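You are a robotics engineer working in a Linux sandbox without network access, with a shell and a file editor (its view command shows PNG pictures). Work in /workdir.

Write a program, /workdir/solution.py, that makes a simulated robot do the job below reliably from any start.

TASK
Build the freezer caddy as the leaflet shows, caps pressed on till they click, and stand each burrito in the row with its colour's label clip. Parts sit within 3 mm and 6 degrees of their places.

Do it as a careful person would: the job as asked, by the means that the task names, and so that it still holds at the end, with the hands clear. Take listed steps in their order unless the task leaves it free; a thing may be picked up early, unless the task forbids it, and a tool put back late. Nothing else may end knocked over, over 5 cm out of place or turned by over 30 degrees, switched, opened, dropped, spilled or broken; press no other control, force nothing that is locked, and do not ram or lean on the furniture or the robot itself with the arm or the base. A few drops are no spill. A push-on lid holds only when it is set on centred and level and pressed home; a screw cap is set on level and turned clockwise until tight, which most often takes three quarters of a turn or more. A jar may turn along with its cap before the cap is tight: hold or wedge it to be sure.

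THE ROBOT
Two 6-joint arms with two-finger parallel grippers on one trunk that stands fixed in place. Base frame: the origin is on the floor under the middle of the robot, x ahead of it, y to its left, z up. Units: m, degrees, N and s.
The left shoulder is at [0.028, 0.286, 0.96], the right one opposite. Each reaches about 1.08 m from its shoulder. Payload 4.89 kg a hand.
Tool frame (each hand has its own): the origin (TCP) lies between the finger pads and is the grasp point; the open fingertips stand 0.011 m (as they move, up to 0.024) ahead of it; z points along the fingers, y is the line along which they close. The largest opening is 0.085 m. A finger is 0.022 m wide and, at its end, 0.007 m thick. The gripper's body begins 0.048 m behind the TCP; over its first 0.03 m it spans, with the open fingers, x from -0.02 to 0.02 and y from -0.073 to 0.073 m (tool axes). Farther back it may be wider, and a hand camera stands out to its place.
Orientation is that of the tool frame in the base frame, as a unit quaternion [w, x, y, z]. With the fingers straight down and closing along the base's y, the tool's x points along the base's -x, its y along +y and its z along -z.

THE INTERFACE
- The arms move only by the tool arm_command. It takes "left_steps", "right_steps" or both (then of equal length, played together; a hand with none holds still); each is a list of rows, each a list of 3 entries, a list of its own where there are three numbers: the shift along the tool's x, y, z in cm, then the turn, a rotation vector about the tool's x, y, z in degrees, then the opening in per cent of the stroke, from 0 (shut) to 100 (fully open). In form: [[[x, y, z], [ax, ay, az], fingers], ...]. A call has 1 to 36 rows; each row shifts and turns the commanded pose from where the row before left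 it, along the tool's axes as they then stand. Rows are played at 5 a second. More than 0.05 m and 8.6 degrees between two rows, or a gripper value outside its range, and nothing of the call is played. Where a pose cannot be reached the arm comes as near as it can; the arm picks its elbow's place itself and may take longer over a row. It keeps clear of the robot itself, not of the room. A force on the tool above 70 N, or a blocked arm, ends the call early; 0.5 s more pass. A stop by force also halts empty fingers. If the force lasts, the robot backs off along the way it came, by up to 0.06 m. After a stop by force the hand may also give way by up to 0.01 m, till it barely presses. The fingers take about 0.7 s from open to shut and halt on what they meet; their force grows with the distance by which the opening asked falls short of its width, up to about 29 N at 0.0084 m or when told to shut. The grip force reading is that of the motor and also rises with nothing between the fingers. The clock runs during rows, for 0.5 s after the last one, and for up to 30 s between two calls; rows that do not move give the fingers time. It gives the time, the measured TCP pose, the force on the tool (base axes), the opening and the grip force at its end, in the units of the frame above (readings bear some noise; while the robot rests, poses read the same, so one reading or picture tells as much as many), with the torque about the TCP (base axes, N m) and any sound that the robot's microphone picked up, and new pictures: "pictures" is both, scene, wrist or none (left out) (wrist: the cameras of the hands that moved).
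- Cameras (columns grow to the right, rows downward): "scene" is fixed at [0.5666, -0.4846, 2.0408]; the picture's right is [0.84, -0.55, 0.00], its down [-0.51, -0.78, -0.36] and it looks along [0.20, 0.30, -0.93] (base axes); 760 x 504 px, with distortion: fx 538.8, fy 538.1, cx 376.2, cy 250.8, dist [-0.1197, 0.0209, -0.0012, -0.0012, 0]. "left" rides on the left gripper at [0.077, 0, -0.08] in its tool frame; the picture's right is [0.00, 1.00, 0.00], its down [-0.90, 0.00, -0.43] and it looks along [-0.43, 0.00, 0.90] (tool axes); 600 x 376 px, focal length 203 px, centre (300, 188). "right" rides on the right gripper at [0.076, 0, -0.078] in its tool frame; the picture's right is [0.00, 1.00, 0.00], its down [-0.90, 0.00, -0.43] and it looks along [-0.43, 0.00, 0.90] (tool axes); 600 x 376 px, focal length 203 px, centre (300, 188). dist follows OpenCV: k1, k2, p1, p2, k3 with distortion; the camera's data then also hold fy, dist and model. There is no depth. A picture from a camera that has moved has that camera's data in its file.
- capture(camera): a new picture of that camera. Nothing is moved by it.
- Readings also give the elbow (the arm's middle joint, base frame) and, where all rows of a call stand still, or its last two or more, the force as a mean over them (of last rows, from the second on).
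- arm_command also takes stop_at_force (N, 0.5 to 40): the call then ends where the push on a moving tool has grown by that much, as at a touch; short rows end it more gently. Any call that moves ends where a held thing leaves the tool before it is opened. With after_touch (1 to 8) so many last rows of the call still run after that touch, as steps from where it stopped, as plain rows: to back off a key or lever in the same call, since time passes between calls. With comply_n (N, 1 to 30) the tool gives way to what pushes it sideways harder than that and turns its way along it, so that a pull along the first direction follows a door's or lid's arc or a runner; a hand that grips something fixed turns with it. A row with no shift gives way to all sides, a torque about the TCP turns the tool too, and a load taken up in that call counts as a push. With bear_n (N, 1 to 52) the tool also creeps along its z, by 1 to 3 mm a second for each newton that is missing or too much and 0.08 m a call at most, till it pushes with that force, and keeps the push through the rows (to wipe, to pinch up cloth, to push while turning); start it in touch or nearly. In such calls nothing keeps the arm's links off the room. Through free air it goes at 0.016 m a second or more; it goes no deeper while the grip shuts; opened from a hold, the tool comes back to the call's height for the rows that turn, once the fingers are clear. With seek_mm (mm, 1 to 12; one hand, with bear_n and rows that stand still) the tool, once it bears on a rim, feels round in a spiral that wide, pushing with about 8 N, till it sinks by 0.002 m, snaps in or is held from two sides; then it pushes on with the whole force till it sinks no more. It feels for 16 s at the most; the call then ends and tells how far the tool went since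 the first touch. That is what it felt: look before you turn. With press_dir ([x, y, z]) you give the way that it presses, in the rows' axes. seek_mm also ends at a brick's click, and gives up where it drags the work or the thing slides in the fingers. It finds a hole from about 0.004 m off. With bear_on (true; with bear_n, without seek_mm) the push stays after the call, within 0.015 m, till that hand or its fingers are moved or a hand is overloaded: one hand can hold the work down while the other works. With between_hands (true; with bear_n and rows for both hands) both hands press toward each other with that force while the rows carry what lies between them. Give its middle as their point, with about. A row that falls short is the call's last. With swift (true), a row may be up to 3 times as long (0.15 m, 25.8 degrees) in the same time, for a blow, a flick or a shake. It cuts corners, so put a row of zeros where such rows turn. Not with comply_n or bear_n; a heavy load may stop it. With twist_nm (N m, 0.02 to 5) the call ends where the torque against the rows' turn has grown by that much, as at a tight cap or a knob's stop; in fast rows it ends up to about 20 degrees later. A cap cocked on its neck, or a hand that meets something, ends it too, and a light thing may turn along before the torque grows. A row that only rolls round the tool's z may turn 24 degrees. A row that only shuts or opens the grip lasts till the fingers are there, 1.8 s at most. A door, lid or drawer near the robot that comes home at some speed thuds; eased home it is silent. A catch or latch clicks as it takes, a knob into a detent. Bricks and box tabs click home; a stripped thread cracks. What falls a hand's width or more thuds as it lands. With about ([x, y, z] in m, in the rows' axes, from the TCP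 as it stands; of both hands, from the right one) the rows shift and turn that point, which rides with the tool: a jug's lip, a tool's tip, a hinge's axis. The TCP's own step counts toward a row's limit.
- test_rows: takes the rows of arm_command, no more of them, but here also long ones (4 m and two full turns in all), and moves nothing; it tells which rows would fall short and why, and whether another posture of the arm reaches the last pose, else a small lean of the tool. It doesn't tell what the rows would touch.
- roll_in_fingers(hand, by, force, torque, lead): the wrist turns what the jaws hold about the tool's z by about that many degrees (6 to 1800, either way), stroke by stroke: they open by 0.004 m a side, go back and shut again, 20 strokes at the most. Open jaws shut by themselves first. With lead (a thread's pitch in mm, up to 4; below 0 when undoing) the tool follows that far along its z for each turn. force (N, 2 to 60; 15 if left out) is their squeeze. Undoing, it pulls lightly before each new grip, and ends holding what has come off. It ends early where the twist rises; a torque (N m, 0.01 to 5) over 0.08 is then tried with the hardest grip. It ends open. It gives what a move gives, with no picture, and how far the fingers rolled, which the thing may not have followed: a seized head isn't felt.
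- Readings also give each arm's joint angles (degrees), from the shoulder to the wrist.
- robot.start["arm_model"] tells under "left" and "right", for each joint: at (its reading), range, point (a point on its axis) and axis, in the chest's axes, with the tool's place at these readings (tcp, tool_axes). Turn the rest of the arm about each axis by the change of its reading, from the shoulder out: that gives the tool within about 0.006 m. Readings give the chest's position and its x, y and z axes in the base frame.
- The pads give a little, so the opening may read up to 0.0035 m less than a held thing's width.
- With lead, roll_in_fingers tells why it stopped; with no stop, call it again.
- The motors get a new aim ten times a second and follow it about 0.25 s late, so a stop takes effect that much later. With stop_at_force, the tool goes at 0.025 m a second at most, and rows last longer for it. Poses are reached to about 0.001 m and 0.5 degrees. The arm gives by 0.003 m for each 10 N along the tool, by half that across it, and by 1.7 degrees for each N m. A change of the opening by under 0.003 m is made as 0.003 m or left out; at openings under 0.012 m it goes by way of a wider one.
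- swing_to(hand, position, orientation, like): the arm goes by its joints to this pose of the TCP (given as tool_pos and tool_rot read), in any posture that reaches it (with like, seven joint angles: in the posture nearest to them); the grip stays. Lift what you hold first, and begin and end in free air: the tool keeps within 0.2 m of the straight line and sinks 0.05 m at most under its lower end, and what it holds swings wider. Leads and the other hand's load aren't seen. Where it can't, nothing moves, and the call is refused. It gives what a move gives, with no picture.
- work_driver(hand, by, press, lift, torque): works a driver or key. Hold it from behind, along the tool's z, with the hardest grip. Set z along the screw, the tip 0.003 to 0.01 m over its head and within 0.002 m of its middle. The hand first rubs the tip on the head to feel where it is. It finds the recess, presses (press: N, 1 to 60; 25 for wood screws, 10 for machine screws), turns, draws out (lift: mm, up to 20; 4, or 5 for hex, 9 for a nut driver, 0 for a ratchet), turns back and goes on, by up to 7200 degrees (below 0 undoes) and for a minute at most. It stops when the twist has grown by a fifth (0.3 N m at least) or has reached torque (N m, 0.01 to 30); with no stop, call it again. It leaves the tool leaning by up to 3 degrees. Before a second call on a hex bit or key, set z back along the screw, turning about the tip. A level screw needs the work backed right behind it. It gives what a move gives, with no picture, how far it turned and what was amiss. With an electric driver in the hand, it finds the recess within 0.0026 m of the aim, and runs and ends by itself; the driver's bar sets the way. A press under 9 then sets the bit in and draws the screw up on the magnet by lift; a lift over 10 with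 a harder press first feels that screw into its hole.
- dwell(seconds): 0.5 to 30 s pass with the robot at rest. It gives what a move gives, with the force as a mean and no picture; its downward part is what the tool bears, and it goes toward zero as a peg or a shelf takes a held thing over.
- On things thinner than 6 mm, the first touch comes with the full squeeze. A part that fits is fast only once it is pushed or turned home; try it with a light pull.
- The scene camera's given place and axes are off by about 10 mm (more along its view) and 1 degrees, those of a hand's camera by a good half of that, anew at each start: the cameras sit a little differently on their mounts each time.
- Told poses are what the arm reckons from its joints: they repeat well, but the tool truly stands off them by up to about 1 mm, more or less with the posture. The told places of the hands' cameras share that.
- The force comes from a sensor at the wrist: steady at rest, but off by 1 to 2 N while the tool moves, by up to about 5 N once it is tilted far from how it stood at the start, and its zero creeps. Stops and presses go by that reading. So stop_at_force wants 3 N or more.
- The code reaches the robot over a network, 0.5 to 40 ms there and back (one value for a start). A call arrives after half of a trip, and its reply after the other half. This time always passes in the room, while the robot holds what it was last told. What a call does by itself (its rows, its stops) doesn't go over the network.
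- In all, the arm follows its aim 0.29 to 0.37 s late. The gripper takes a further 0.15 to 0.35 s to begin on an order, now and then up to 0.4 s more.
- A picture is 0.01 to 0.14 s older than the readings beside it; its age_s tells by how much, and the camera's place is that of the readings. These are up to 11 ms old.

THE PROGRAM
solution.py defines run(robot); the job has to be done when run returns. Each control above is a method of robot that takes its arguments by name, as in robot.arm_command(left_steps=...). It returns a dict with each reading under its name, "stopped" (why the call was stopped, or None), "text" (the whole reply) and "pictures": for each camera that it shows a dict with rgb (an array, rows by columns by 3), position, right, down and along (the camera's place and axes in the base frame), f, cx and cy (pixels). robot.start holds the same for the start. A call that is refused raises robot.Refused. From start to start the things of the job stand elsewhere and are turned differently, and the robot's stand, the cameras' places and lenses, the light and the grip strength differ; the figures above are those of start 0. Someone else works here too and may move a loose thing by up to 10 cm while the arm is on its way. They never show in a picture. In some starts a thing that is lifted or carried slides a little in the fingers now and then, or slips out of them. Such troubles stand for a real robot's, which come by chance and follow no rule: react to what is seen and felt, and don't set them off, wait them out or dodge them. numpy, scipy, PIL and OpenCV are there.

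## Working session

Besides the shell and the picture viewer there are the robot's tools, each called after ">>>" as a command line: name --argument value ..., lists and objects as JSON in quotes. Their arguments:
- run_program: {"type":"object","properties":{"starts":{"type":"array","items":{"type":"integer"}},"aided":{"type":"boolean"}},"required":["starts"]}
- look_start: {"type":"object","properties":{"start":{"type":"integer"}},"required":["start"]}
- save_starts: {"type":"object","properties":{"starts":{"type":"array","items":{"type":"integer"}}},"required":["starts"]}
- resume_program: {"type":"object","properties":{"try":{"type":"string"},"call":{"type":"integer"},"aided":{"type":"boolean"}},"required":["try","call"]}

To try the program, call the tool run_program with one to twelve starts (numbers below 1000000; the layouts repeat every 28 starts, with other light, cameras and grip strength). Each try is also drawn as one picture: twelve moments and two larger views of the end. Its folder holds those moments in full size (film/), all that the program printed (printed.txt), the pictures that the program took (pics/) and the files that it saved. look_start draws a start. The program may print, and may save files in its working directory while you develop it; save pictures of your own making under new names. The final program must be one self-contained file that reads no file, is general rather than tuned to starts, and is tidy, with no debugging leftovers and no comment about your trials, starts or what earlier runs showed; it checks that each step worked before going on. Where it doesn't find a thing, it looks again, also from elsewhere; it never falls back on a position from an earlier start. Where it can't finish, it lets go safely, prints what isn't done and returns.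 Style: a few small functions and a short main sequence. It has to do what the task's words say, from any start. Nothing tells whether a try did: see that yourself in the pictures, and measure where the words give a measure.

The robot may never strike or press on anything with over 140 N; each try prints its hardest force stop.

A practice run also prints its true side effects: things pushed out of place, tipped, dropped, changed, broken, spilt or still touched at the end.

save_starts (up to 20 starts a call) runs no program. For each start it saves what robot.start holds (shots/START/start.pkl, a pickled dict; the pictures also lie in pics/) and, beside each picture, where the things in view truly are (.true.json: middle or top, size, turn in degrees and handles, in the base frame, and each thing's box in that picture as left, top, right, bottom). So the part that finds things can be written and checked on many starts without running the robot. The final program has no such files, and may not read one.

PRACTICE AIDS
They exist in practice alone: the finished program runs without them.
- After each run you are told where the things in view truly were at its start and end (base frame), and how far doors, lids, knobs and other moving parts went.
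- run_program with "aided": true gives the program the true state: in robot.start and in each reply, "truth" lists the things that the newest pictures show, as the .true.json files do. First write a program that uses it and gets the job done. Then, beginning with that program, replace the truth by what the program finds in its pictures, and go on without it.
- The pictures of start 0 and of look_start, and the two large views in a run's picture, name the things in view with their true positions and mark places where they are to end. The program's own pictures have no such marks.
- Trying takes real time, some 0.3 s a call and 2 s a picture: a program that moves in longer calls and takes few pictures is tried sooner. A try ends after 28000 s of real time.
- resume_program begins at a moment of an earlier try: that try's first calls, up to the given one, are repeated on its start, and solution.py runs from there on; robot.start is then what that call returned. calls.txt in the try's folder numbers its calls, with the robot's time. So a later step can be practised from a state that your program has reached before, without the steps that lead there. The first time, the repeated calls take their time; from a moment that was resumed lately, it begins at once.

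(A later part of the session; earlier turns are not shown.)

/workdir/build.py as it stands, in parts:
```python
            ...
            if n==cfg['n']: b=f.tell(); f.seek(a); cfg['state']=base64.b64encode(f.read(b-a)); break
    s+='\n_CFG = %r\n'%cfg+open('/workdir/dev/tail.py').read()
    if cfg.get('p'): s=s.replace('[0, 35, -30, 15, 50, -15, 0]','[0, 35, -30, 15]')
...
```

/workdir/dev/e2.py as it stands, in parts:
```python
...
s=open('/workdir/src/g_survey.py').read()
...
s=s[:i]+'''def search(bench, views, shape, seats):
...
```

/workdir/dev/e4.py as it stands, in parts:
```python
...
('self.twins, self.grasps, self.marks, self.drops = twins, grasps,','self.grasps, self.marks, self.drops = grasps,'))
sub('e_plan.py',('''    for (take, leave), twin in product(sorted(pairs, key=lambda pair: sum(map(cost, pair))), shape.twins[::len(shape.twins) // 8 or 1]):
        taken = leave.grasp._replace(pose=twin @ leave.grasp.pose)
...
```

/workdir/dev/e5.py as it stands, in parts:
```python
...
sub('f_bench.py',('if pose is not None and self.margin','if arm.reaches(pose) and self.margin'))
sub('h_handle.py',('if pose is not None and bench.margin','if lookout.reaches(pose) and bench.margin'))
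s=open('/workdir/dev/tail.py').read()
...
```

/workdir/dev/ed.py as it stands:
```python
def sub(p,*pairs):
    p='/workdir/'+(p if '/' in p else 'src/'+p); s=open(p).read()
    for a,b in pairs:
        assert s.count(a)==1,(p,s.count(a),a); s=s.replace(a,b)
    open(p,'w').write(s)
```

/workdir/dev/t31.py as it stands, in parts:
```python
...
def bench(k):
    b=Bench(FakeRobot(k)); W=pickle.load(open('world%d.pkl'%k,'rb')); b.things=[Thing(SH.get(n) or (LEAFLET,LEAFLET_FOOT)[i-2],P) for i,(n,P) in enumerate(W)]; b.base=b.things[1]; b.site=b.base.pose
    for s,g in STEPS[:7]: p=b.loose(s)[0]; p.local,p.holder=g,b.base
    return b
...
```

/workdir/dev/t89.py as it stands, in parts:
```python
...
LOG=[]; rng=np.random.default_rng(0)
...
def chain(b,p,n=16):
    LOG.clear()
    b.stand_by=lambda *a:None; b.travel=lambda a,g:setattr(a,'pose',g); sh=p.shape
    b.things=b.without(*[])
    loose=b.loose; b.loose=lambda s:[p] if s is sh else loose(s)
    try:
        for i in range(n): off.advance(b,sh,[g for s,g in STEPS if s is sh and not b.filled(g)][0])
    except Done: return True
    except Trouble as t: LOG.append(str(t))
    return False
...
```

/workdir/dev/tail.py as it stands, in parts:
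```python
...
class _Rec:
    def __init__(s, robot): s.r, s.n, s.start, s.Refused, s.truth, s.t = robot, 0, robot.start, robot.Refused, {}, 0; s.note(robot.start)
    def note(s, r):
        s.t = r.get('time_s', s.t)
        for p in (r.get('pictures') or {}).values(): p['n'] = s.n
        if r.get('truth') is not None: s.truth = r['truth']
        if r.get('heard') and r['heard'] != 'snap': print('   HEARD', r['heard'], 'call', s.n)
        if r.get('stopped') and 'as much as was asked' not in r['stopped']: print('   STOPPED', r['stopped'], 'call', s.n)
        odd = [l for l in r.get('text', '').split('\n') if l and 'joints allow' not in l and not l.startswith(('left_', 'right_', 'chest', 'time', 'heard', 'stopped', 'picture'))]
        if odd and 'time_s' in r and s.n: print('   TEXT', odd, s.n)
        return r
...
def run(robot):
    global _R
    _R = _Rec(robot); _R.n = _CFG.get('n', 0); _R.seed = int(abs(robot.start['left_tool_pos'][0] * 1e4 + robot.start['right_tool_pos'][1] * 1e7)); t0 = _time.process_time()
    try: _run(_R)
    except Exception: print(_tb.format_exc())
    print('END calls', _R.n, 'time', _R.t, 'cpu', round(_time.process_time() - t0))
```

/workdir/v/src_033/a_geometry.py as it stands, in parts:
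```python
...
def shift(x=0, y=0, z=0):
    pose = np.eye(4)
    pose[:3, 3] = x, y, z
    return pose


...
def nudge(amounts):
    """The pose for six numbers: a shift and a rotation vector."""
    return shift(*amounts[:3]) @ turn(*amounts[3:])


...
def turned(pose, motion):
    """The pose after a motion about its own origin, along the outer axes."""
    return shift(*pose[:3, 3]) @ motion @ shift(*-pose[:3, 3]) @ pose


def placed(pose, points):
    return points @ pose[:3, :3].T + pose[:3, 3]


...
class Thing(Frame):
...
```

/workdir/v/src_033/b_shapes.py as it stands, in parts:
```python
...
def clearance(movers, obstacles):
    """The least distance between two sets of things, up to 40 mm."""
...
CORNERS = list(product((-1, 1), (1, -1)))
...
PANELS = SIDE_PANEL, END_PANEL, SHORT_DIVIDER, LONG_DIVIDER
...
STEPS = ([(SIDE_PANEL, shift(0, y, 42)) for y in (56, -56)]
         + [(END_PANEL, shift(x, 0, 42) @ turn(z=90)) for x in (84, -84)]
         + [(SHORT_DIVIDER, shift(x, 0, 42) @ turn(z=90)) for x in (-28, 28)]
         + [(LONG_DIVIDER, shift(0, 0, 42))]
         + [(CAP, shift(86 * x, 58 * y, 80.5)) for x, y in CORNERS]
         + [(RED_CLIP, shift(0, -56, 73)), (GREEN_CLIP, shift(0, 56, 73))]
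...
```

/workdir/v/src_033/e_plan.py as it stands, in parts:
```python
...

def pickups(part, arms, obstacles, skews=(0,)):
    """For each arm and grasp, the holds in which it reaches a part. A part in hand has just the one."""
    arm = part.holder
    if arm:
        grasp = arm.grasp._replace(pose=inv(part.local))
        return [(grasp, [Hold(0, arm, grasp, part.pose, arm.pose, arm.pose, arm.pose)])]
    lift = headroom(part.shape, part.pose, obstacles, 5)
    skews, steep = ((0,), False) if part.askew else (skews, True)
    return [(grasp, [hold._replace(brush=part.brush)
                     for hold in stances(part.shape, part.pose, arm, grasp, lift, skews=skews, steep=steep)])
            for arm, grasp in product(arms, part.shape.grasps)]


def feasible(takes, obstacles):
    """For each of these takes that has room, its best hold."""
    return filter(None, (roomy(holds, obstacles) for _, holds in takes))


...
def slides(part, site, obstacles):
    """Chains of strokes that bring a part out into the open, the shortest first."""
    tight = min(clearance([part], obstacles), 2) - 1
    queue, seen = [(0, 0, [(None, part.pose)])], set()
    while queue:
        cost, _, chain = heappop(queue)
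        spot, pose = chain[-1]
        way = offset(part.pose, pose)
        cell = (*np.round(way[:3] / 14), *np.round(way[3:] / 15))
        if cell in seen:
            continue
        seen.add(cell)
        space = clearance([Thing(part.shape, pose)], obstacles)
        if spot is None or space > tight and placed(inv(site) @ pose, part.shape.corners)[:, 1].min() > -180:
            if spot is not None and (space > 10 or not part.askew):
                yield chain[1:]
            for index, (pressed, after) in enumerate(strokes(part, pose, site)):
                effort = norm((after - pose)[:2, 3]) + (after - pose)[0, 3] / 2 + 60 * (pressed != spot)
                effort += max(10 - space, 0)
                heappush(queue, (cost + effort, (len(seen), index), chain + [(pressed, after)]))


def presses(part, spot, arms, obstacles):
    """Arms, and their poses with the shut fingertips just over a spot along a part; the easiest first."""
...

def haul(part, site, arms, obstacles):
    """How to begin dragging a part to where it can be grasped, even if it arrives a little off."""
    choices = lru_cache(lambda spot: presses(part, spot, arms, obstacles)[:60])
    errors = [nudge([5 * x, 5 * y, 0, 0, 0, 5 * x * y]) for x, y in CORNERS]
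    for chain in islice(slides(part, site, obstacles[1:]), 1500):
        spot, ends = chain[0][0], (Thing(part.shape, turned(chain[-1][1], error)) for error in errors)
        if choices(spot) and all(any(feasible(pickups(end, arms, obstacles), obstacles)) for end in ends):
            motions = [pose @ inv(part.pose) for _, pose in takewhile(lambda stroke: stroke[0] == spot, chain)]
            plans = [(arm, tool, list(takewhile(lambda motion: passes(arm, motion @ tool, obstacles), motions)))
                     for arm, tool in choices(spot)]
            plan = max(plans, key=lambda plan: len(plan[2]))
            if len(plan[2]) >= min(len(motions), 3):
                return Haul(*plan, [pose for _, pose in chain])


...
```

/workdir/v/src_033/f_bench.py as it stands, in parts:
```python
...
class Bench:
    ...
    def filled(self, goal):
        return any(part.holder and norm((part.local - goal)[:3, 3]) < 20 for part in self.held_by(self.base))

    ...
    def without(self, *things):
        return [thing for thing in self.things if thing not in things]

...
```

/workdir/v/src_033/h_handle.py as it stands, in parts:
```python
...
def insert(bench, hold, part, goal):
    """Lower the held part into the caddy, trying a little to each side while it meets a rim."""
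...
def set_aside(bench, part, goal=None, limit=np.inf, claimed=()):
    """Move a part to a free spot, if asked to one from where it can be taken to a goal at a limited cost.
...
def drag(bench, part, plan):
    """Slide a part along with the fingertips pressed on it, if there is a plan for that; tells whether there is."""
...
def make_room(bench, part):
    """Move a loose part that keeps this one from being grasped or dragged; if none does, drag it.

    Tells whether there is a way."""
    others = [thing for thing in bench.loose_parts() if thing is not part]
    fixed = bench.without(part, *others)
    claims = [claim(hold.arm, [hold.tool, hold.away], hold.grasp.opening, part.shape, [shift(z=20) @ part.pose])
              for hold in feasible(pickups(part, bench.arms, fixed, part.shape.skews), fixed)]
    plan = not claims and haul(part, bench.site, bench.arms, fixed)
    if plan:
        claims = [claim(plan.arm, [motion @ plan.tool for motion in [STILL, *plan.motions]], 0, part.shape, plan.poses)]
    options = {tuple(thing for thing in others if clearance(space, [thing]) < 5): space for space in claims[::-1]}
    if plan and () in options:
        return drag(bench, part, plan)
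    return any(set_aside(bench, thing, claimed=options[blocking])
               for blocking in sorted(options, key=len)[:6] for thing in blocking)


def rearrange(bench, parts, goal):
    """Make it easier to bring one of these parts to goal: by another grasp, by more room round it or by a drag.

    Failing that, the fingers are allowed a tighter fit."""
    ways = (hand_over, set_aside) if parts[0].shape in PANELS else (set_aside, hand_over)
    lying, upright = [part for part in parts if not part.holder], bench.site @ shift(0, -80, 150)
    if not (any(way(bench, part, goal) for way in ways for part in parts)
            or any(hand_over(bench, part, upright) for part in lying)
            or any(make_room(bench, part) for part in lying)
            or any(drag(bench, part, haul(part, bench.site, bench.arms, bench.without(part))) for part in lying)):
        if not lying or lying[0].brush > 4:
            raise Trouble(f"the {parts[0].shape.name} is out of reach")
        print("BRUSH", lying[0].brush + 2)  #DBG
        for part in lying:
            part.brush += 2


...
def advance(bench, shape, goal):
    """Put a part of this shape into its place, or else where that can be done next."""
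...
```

```bash
cd /workdir && export OMP_NUM_THREADS=1 && python - <<'E'
import sys; sys.path.insert(0,'dev')
from ed import sub
sub('e_plan.py',
('''def pickups(part, arms, obstacles, skews=(0,)):''','''def pickups(part, arms, obstacles, skews=(0,), stride=1):'''),
('''            for arm, grasp in product(arms, part.shape.grasps)]
''','''            for arm, grasp in product(arms, part.shape.grasps[::stride])]
'''),
('''    """Chains of strokes that bring a part out into the open, the shortest first."""
    tight = min(clearance([part], obstacles), 2) - 1
''','''    """Chains of strokes that keep a part on the counter, the shortest first. It may rub along its neighbours."""
    tight = min(clearance([part], obstacles), 2) - 3 - part.brush
'''),
('''        if spot is None or space > tight and placed(inv(site) @ pose, part.shape.corners)[:, 1].min() > -180:
            if spot is not None and (space > 10 or not part.askew):
                yield chain[1:]
''','''        if spot is None or space > tight and all((inv(site) @ pose @ shift(x))[1, 3] > -165 for x in (0, spot)):
            if spot is not None:
                yield chain[1:], space
'''),
('''    """How to begin dragging a part to where it can be grasped, even if it arrives a little off."""
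    choices = lru_cache(lambda spot: presses(part, spot, arms, obstacles)[:60])
    errors = [nudge([5 * x, 5 * y, 0, 0, 0, 5 * x * y]) for x, y in CORNERS]
    for chain in islice(slides(part, site, obstacles[1:]), 1500):
        spot, ends = chain[0][0], (Thing(part.shape, turned(chain[-1][1], error)) for error in errors)
        if choices(spot) and all(any(feasible(pickups(end, arms, obstacles), obstacles)) for end in ends):
''','''    """How to begin dragging a part to where it can be grasped, or one that leans to where it falls over."""
    choices = lru_cache(lambda spot: presses(part, spot, arms, obstacles)[:60])
    for chain, space in islice(slides(part, site, obstacles[1:]), 900):
        spot, end = chain[0][0], chain[-1][1]
        if choices(spot) and (space > 5 if part.askew else handy(part.shape, end, arms, obstacles)):
'''),
('''def haul(''','''def handy(shape, pose, arms, obstacles):
    """Whether a part could be grasped at a pose, even if it arrives a little off."""
    parts = (Thing(shape, turned(pose, nudge([5 * x, 5 * y, 0, 0, 0, 5 * x * y]))) for x, y in CORNERS)
    stride = 7 if shape in PANELS else 1
    return all(any(feasible(pickups(part, arms, obstacles, stride=stride), obstacles)) for part in parts)


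def haul('''))
sub('h_handle.py',
('''    return any(set_aside(bench, thing, claimed=options[blocking])
               for blocking in sorted(options, key=len)[:6] for thing in blocking)
''','''    return bool(options) and (any(set_aside(bench, thing, claimed=options[blocking])
                                  for blocking in sorted(options, key=len)[:6] for thing in blocking)
                              or drag(bench, part, haul(part, bench.site, bench.arms, bench.without(part))))
'''),
('''            or any(make_room(bench, part) for part in lying)
            or any(drag(bench, part, haul(part, bench.site, bench.arms, bench.without(part))) for part in lying)):
''','''            or any(make_room(bench, part) for part in lying)):
'''),
('''lying[0].brush > 4''','''lying[0].brush >= 4'''))
sub('dev/tail.py',("'cpu', round(_time.process_time() - t0))","'cpu', round(_time.process_time() - t0), 'MB', __import__('resource').getrusage(0).ru_maxrss // 1000, 'longest', round(_R.longest))"),
("    def note(s, r):\n","    longest = last = 0\n    def note(s, r):\n        s.longest, s.last = max(s.longest, _time.process_time() - s.last), _time.process_time()\n"))
sub('dev/t89.py',("    try:\n        for i in range(n): off.advance(b,sh,[g for s,g in STEPS if s is sh and not b.filled(g)][0])","    try:\n        for i in range(n): t0=time.time(); off.advance(b,sh,[g for s,g in STEPS if s is sh and not b.filled(g)][0]); LOG.append('[%.0fs b%d]'%(time.time()-t0,p.brush))"))
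E
cd v; (timeout 560 python ../dev/t89.py "[69,71,14,19,49,66]" > o0.txt 2>&1 &) ; timeout 560 python ../dev/t89.py "[70,72,16,67,46,54]" > o1.txt 2>&1; while pgrep -f t89.py >/dev/null; do sleep 3; done; cat o0.txt o1.txt | cut -c1-700
```

```text
69 033_start1 771 long divider (143 14 2 y-86) tilt90 OK 22s move red clip(40 -120 17 y90) [9s b0] drag long divider r6/6(143 -106 2 y-86) [9s b0] pass to l [3s b0] direct
71 033_start25 283 end panel (-124 -30 8 y87) tilt78 OK 18s move cap(-520 -120 8 y90) [11s b0] drag end panel l6/6(-123 -150 2 y88) [4s b0] pass to r [3s b0] direct
14 019_start11 655 short divider (30 -4 49 y66) tilt60 OK 308s [132s b2] [174s b4] pass to r [2s b4] direct
19 019_start19 314 end panel (-135 -75 2 y-94) tilt90 OK 30s move cap(-520 -120 8 y105) [17s b0] drag end panel l4/4(-155 -155 2 y-94) [10s b0] pass to l [3s b0] direct
49 019_start7 228 long divider (129 -32 2 y88) tilt90 OK 31s move red clip(40 -120 17 y30) [13s b0] drag long divider r4/4(129 -114 2 y88) [13s b0] pass to l [5s b0] direct
66 027_start3 232 end panel (46 -101 2 y0) tilt90 OK 77s move red clip(-520 -120 17 y120) [14s b0] move cap(-40 -120 8 y60) [22s b0] move cap(-120 -120 8 y105) [22s b0] drag end panel r2/2(51 -119 2 y30) [16s b0] pass to r [3s b0] direct
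70 033_start12 456 short divider (151 -47 30 y0) tilt37 OK 33s [5s b2] [5s b4] move short divider(-226 -73 38 y180) [8s b4] move green burrito(520 -40 21 y-144) [9s b4] drag short divider r9/9(331 -67 2 y0) [5s b4] pass to l [2s b4] direct
72 033_start16 980 long divider (142 22 2 y-95) tilt90 OK 35s [5s b2] move red clip(-120 -120 17 y90) [13s b2] drag long divider r1/2(162 42 2 y-95) [15s b2] pass to l [2s b2] direct
16 019_start18 407 short divider (123 6 51 y133) tilt32 OK 10s [4s b2] [4s b4] pass to l [2s b4] direct
67 027_start3 541 short divider (139 -40 10 y-77) tilt76 OK 22s move short divider(-223 -72 38 y0) [7s b0] move red clip(-520 -120 17 y120) [6s b0] drag short divider r5/5(119 -140 2 y-77) [6s b0] pass to r [3s b0] direct
46 027_start9 598 short divider (139 -51 2 y77) tilt88 OK 22s move cap(-40 -120 8 y90) [10s b0] move green clip(-520 -80 5 y180) [5s b0] drag short divider r2/2(140 -94 2 y77) [5s b0] pass to l [3s b0] direct
54 027_start22 228 end panel (-145 -66 2 y95) tilt90 OK 39s move end panel(-225 32 38 y-0) [10s b0] move cap(-520 -120 8 y105) [15s b0] drag end panel l2/2(-125 -106 2 y95) [10s b0] pass to r [3s b0] direct
```

```bash
cd /workdir; ls; wc -l src/*; cat src/h_handle.py
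```

```text
build.py
dev
pics
runs
shots
solution.py
src
start0
tr.py
v
  100 src/a_geometry.py
  213 src/b_shapes.py
  161 src/c_arm.py
  300 src/d_vision.py
  212 src/e_plan.py
  108 src/f_bench.py
  134 src/g_survey.py
  410 src/h_handle.py
 1638 total


# ---------------------------------------------------------------- handling

def check_reach(arm, *poses):
    if not all(arm.reaches(pose, slack=5) for pose in poses):
        raise Misplanned(f"the {arm.name} arm would not reach")


def follow_part(bench, hold, part):
    """Look at the part with the hand that is about to grasp it; returns the hold for where it is now."""
    before, local = part.pose, part.local
    match = refit([bench.look(arm) for arm in (hold.arm, part.holder) if arm], part, bench.things, (8, 5, 3, 2))
    print("   before grasp", round(match, 2), offset(before, part.pose).round(1))  #DBG
    if match < MATCH:
        part.local = local
    if match < TRACE:
        raise Trouble(f"the {part.shape.name} is not where it was")
    return carried(hold, part.pose @ inv(before))


def approach(bench, hold, part):
    """Bring the open fingers round a part, anew if it is not where it seemed to be; returns the hold."""
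    seen = follow_part(bench, hold, part)
    for _ in range(3):
        hold = seen
        check_reach(hold.arm, hold.away, hold.tool, hold.above)
        hold.arm.move([hold.away, hold.tool], step=4, stop_at_force=6)
        seen = follow_part(bench, hold, part)
        if within(hold.tool, seen.tool, 5 + part.shape.rounding / 4, 10):
            return hold
    raise Trouble(f"the {part.shape.name} keeps moving")


def close_in(bench, hold, part):
    """Go to a part and shut the fingers on it; returns the hold as it was made."""
    arm, grasp = hold.arm, hold.grasp
    arm.grip(min(arm.opening, grasp.opening))
    bench.travel(arm, hold.away)
    arm.grip(grasp.opening)
    try:
        hold = approach(bench, hold, part)
        arm.settle(hold.tool)
        arm.grip(0)
        print("   gripped", round(arm.gap, 1), offset(hold.tool, arm.pose).round(1), arm.force)  #DBG
        if not -3.5 < arm.gap - grasp.width < 7:
            raise Trouble(f"the {part.shape.name} was not grasped")
    except Trouble:
        arm.grip(grasp.opening)
        arm.follow([arm.pose @ shift(z=offset(arm.pose, hold.away)[2])], step=15)
        raise
    part.local, part.holder, arm.grasp, arm.sag = inv(grasp.pose), arm, grasp, part.shape.sag
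    return hold


def take(bench, hold, part):
    """Grasp a part and lift it clear, unless it is in hand already."""
    if not part.holder:
        bench.stand_by(bench.other(hold.arm))
        hold.arm.move([close_in(bench, hold, part).above], step=10)


def post_lookout(bench, hold):
    """Bring the free hand's camera to where it sees the held part over its place, from another side if it can."""
    arm, lookout = hold.arm, bench.other(hold.arm)
    sweep = [link for tool in (hold.tool, hold.away) for link in arm.body(arm.posture(tool), hold.grasp.opening)]
    target = (2 * hold.pose + bench.base.pose)[:3, 3] / 3 + [0, 0, 20]
    heading = np.degrees(np.arctan2(*-(inv(bench.site) @ hold.tool)[1::-1, 0]))
    stops = product((260, 320, 400), (55, 45), (45, 30, 60, 15, 80))
    for distance, tilt, side in sorted(stops, key=lambda stop: abs(90 - lookout.side * stop[2] - heading) < 25):
        pose = lookout.looking(target, bench.site @ pointing(90 - lookout.side * side, tilt), distance)
        if lookout.reaches(pose) and bench.margin(lookout, pose, sweep) > 25:
            print("   lookout", distance, tilt, side)  #DBG
            return bench.travel(lookout, pose)


def inspect(bench, arm, part, tight, starts, loose):
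    """Refit the caddy and a part to both hands' pictures; returns how well the part matches.

    Small errors are allowed for first, then a caddy that was pushed, then a part that is far off."""
    views, base = (bench.look(arm), bench.look(bench.other(arm))), bench.base
    sights = list(product(views, {base, part, *bench.built()}))
    frames = {base: [1.5, 1.5, 0.7, 0, 0, 0.7], part: tight, views[1]: [1.2, 1.2, 1.2, 0.2, 0.2, 0.2]}
    before = [frame.local for frame in frames]  #DBG
    match = fit(sights, bench.things, frames)
    pushed = reconsider(bench, views, base, match[base], [base.local], [6, 6, 0, 0, 0, 3])
    if reconsider(bench, views, part, match[part], starts, loose) or pushed:
        print("   (reconsidered)", pushed, round(match[base], 2), round(match[part], 2))  #DBG
        match = fit(sights, bench.things, frames)
    print("   inspect @%d" % views[0].n, round(match[bench.base], 2), round(match[part], 2), *[offset(b, f.local).round(1) for b, f in zip(before, frames)][:2], truth_error(bench, part))  #DBG
    if match[base] < MATCH * 0.7:
        raise Trouble("the caddy is not where it was")
    return match[part]


def find_in_hand(bench, arm, part):
    """See how the held part sits in the fingers, where it may have slid or swung; returns how well it matches."""
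    swing, twist = 6 if part.shape.radius > 40 else 0.4, 4 if part.shape.rounding > 10 else 0.3
    starts = [inv(arm.pose) @ shift(z=-slide) @ arm.pose @ turn(y=swing * angle) @ part.local
              for slide, angle in product((0, 8, 16, 24), (0, 1.7, -1.7))]
    return inspect(bench, arm, part, [2, 0.3, 1, 0.2, 0.4, 0.2], starts, [5, twist / 2, 5, twist, swing, twist])


def rock(arm, part):
    """Press a panel down lightly while swaying it a little each way, for it to find its grooves."""
    ways = (0, 1.3, 0), (1.3, 0, 0), (0, 0, 0.9), (0, 0.9, 0.9), (0, 0.9, -0.9)
    sways = [shift(side * x, side * y) @ turn(z=side * angle) for (x, y, angle), side in product(ways, (1, -1))]
    arm.follow([part.pose @ sway @ inv(part.local) for sway in [*sways, STILL] for _ in range(3)],
               bear_n=5, press_dir=list(-arm.pose[2, :3]))


def lower(arm, part, tool, goal):
    """Push the held part straight down; tells whether it went home."""
    if part.shape is CAP:
        arm.follow([shift(z=-18) @ tool, tool], step=3, stop_at_force=20)
        return "snap" in arm.heard
    arm.follow([shift(z=-4) @ tool, tool], step=2, stop_at_force=4.5)
    return not arm.stopped or (part.pose - goal)[2, 3] < (8 if part.shape.radius > 40 else 4.5)


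def let_go(hold, part, local, holder=None):
    """Open the fingers and draw them back."""
    arm = hold.arm
    arm.grip(hold.grasp.opening)
    part.local, part.holder = local, holder
    arm.move([arm.pose @ inv(hold.tool) @ hold.away], step=10)


def check_seat(bench, arm, part):
    """See that a part has stayed in its place after the fingers left it."""
    seat, play = part.local, 3 if part.shape.rounding > 10 else 1
    match = inspect(bench, arm, part, [play, play, 0.7, play, play, 1],
                    [shift(z=lift) @ seat for lift in (0, 8, 16)], [play, play, 4, play, play, 1])
    if part.shape is not CAP and (match < TRACE or (part.local - seat)[2, 3] > 3 + 2 * play):
        part.attach(None)
        raise Trouble(f"the {part.shape.name} did not stay in its place")
    part.local = part.local if play > 1 else seat


def insert(bench, hold, part, goal):
    """Lower the held part into the caddy, trying a little to each side while it meets a rim."""
    arm, base = hold.arm, bench.base
    release, hover = inv(base.pose) @ hold.pose, shift(z=(hold.above - hold.tool)[2, 3])
    bench.travel(arm, arm.drawn_in(shift(z=arm.sag) @ hold.above))
    post_lookout(bench, hold)
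    for x, y in part.shape.offsets:
        match = find_in_hand(bench, arm, part)
        tool = base.pose @ release @ shift(x, y) @ inv(part.local)
        if match < (MATCH if x or y else 0) or not within(inv(arm.grasp.pose), part.local, 45, 25):
            raise Trouble(f"the {part.shape.name} sits badly in the fingers")
        check_reach(arm, hover @ tool, tool)
        arm.settle(hover @ tool)
        home = lower(arm, part, tool, base.pose @ goal)
        if not home and part.shape in PANELS:
            print("   ROCK at", offset(tool, arm.pose).round(1))  #DBG
            rock(arm, part)
            home = lower(arm, part, tool, base.pose @ goal)
        print("   lowered" if home else "   JAMMED", (x, y), bool(arm.stopped), arm.heard, offset(tool, arm.pose).round(1), arm.force, round(arm.gap, 1))  #DBG
        if home:
            break
        arm.move([hover @ tool], step=10)
    else:
        raise Trouble(f"the {part.shape.name} does not go home")
    let_go(hold, part, shift(z=(goal - release)[2, 3]) @ release, base)
    check_seat(bench, arm, part)


def free_spots(bench, part, claimed):
    """Other poses in which a part could rest, the handiest first. A panel stands only in a rack."""
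    shape, obstacles = part.shape, bench.without(part)[1:] + claimed

    def cost(place):
        middle = placed(place, np.array([[0, 0, 20]]))
        space = min(thing.shape.distance(placed(inv(thing.pose), middle))[0] for thing in obstacles)
        return place[0, 3] + norm((place - part.pose)[:2, 3]) + 6 * max(shape.radius + 60 - space, 0)

    if shape in PANELS:
        others = [thing for thing in obstacles if thing.shape is not RACK]
        yield from (slot for slot in bench.free_slots(SLOTS[:-1])
                    if clearance([Thing(shape, shift(z=lift) @ slot) for lift in (0, 50)], others) > 5)
    places = sorted((bench.site @ shift(x, y) for x in range(-520, 521, 40) for y in range(-120, 121, 40)), key=cost)
    for place, rest, yaw in product(places[:24:2], shape.rests[shape in PANELS:], range(0, 360, 30)):
        spot = place @ turn(z=yaw) @ rest
        if (clearance([Thing(shape, spot)], obstacles) > 15
                and not any(within(spot @ twin, part.pose, 30, 20) for twin in shape.twins)):
            yield spot


def check_spot(bench, arm, part):
    """See that a part is where it was left."""
    before = part.pose  #DBG
    match = refit([bench.look(arm)], part, bench.things, (14, 10, 6, 4, 2))
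    print("   left at", round(match, 2), offset(before, part.pose).round(1), truth_error(bench, part))  #DBG
    if match < MATCH:
        raise Trouble(f"the {part.shape.name} did not stay where it was put")


def put_down(bench, hold, part):
    """Lower the held part till it rests and let it go. At a rack it is tried to each side until it enters its slot."""
    arm = hold.arm
    bench.travel(arm, arm.drawn_in(shift(z=arm.sag) @ hold.above))
    racks = [rack for rack in bench.loose(RACK) if clearance([Thing(part.shape, hold.pose)], [rack]) < 5]
    for rack in racks:
        before = rack.pose
        if refit([bench.look(arm)], rack, bench.things) < MATCH:
            rack.local = before
        print("   rack", offset(before, rack.pose).round(1))  #DBG
        hold = carried(hold, rack.pose @ inv(before))
    for trial in (carried(hold, shift(*hold.pose[:3, 1] * aside)) for aside in (0, 2, -2, 4, -4)):
        arm.follow([trial.above, shift(z=-15) @ trial.tool], step=2, stop_at_force=4.5)
        if not racks or (arm.pose - trial.tool)[2, 3] < 17:
            let_go(trial, part, trial.pose)
            return check_spot(bench, arm, part)
        arm.move([trial.above], step=10)
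    raise Trouble(f"the {part.shape.name} does not go into the rack")


def set_aside(bench, part, goal=None, limit=np.inf, claimed=()):
    """Move a part to a free spot, if asked to one from where it can be taken to a goal at a limited cost.

    Tells whether there is such a spot."""
    shape, obstacles = part.shape, bench.without(part)
    takes = pickups(part, bench.arms, obstacles, shape.skews)

    def onward(spot):
        return direct(shape, pickups(Thing(shape, spot), bench.arms, obstacles), goal, obstacles, shape.drops)

    def plans():
        for spot in free_spots(bench, part, list(claimed)):
            then = [] if goal is None else onward(spot)
            now = then is not None and total_cost(then) < limit and direct(shape, takes, spot, obstacles)
            if now:
                yield [*now, *then]

    plan = any(feasible(takes, obstacles)) and min(islice(plans(), 6), key=total_cost, default=None)
    if plan:
        print("MOVE", shape.name, describe(bench, part), "to", describe(bench, Thing(shape, plan[1].pose)), *map(describe_hold, plan))  #DBG
        take(bench, plan[0], part)
        put_down(bench, plan[1], part)
    return bool(plan)


def hand_over(bench, part, goal):
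    """Pass a part from one hand to the other, into a grasp that suits its goal. Tells whether there is a way."""
    obstacles = bench.without(part)
    places = [placed(bench.site, np.array(place)) for place in product((-200, 0, 200), (-50,), (120, 170, 220))]
    takes = pickups(part, bench.arms, obstacles, part.shape.skews)
    plan = relay(part.shape, takes, goal, bench.arms, places, obstacles)
    if plan:
        print("PASS", part.shape.name, describe(bench, part), *map(describe_hold, plan), (inv(bench.site) @ plan[1].pose)[:3, 3])  #DBG
        first, give, receive = plan
        take(bench, first, part)
        bench.stand_by(receive.arm)
        bench.travel(give.arm, give.tool)
        close_in(bench, receive, part)
        give.arm.grip(give.grasp.opening)
        give.arm.move([give.away], step=10)
        bench.stand_by(give.arm)
    return bool(plan)


def drag(bench, part, plan):
    """Slide a part along with the fingertips pressed on it, if there is a plan for that; tells whether there is."""
    if plan:
        arm, tool, motions, _ = plan
        print("DRAG", part.shape.name, describe(bench, part), "to", describe(bench, Thing(part.shape, motions[-1] @ part.pose)).split("TRUE")[0], len(motions), "of", len(plan.poses), arm.name, arm.posture(tool).round())  #DBG
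        bench.stand_by(bench.other(arm))
        arm.grip(0)
        bench.travel(arm, shift(z=40) @ tool)
        arm.follow([shift(z=-10) @ tool], step=2, stop_at_force=3.5)
        print("   touched", offset(tool, arm.pose).round(1), arm.force)  #DBG
        arm.follow([motion @ arm.pose for motion in motions], step=7, bear_n=4, press_dir=list(-tool[2, :3]))
        print("   dragged", offset(motions[-1] @ tool, arm.pose).round(1), arm.force)  #DBG
        arm.move([shift(z=40) @ motions[-1] @ tool], step=10)
        part.local = motions[-1] @ part.pose
        check_spot(bench, arm, part)
    return bool(plan)


def make_room(bench, part):
    """Move a loose part that keeps this one from being grasped or dragged; if none does, drag it.

    Tells whether there is a way."""
    others = [thing for thing in bench.loose_parts() if thing is not part]
    fixed = bench.without(part, *others)
    claims = [claim(hold.arm, [hold.tool, hold.away], hold.grasp.opening, part.shape, [shift(z=20) @ part.pose])
              for hold in feasible(pickups(part, bench.arms, fixed, part.shape.skews), fixed)]
    plan = not claims and haul(part, bench.site, bench.arms, fixed)
    if plan:
        claims = [claim(plan.arm, [motion @ plan.tool for motion in [STILL, *plan.motions]], 0, part.shape, plan.poses)]
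    options = {tuple(thing for thing in others if clearance(space, [thing]) < 5): space for space in claims[::-1]}
    if plan and () in options:
        return drag(bench, part, plan)
    return bool(options) and (any(set_aside(bench, thing, claimed=options[blocking])
                                  for blocking in sorted(options, key=len)[:6] for thing in blocking)
                              or drag(bench, part, haul(part, bench.site, bench.arms, bench.without(part))))


def rearrange(bench, parts, goal):
    """Make it easier to bring one of these parts to goal: by another grasp, by more room round it or by a drag.

    Failing that, the fingers are allowed a tighter fit."""
    ways = (hand_over, set_aside) if parts[0].shape in PANELS else (set_aside, hand_over)
    lying, upright = [part for part in parts if not part.holder], bench.site @ shift(0, -80, 150)
    if not (any(way(bench, part, goal) for way in ways for part in parts)
            or any(hand_over(bench, part, upright) for part in lying)
            or any(make_room(bench, part) for part in lying)):
        if not lying or lying[0].brush >= 4:
            raise Trouble(f"the {parts[0].shape.name} is out of reach")
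        print("BRUSH", lying[0].brush + 2)  #DBG
        for part in lying:
            part.brush += 2


def easiest(bench, parts, goal):
    """The one of these like parts that is best taken straight to goal, and the holds for that, if there are any."""
    shape = parts[0].shape
    for skews in ((0,), shape.skews):
        plans = {part: direct(shape, pickups(part, bench.arms, bench.without(part), skews), goal,
                              bench.without(part), shape.drops) for part in parts}
        part = min(filter(plans.get, parts), key=lambda part: total_cost(plans[part]), default=None)
        if part:
            return part, plans[part]
    return None, None


def advance(bench, shape, goal):
    """Put a part of this shape into its place, or else where that can be done next."""
    for part in bench.loads():
        if part.shape is not shape and not set_aside(bench, part):
            raise Trouble(f"there is no room to put down the {part.shape.name}")
    target, loose = bench.base.pose @ goal, bench.loose(shape)
    parts = bench.loads() or [part for part in loose if part.askew] or loose
    if not parts:
        raise Trouble(f"no {shape.name} is in sight")
    part, holds = easiest(bench, parts, target)
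    if not holds:
        rearrange(bench, parts, target)
    elif total_cost(holds) < FAIR or not set_aside(bench, part, target, FAIR):
        print(shape.name, describe(bench, part), *map(describe_hold, holds))  #DBG
        take(bench, holds[0], part)
        insert(bench, holds[1], part, goal)


def recover(bench, side):
    """After trouble: feel what the hands still hold, lift them clear and look over everything again.

    A part other than a panel is then put down, to be grasped afresh."""
    for arm in bench.arms:
        for part in bench.held_by(arm):
            arm.sag = part.shape.sag * 2
            if not arm.still_holds():
                bench.things.remove(part)
        if bench.held_by(arm) or bench.margin(arm, arm.pose) < 8:
            arm.follow([shift(z=60) @ arm.pose], step=5, stop_at_force=8)
    views = look_round(bench, AROUND_BASE + OVER_COUNTER, side)
    relocate(bench, views)
    found = update(bench, views, anyhow=True)
    for thing in found:
        views += look_round(bench, CLOSE_UP, side, (inv(bench.site) @ thing.pose)[:3, 3])
    update(bench, views, anyhow=True, doubted=found)
    for part in bench.loads():
        if part.shape not in PANELS:
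            set_aside(bench, part)


def install(bench, shape, goal):
    """Work at one step until its part is in place."""
    trouble, sides = None, [0, 35, -30, 15, 50, -15, 0]
    for _ in range(40):
        try:
            if trouble:
                recover(bench, sides.pop(0))
            if not bench.filled(goal):
                advance(bench, shape, goal)
            if bench.filled(goal):
                return
            trouble = None
        except Trouble as error:
            print("TROUBLE", error, "@%d" % _R.n)  #DBG
            trouble = None if isinstance(error, Misplanned) else error
            if not sides:
                break
    raise trouble or Trouble(f"the {shape.name} is out of reach")


def withdraw(bench):
    """Put down whatever is still in hand and move the arms clear."""
    for part in bench.loads():
        with suppress(Trouble):
            set_aside(bench, part)
    for arm in bench.arms:
        with suppress(Trouble):
            for part in bench.held_by(arm):
                arm.follow([shift(z=-300) @ arm.pose], step=4, stop_at_force=5)
                arm.grip(arm.grasp.opening)
                part.attach(None)
                arm.follow([arm.pose @ shift(z=-60)], step=10)
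            bench.stand_by(arm)


def run(robot):
    bench = Bench(robot)
    try:
        update(bench, find_base(bench) + look_round(bench, OVER_COUNTER))
        for shape, goal in STEPS:
            install(bench, shape, goal)
    except Trouble as trouble:
        print(f"Stopped, as {trouble}. Not in place: {', '.join(shape.name for shape, _ in bench.missing())}.")
    withdraw(bench)
```

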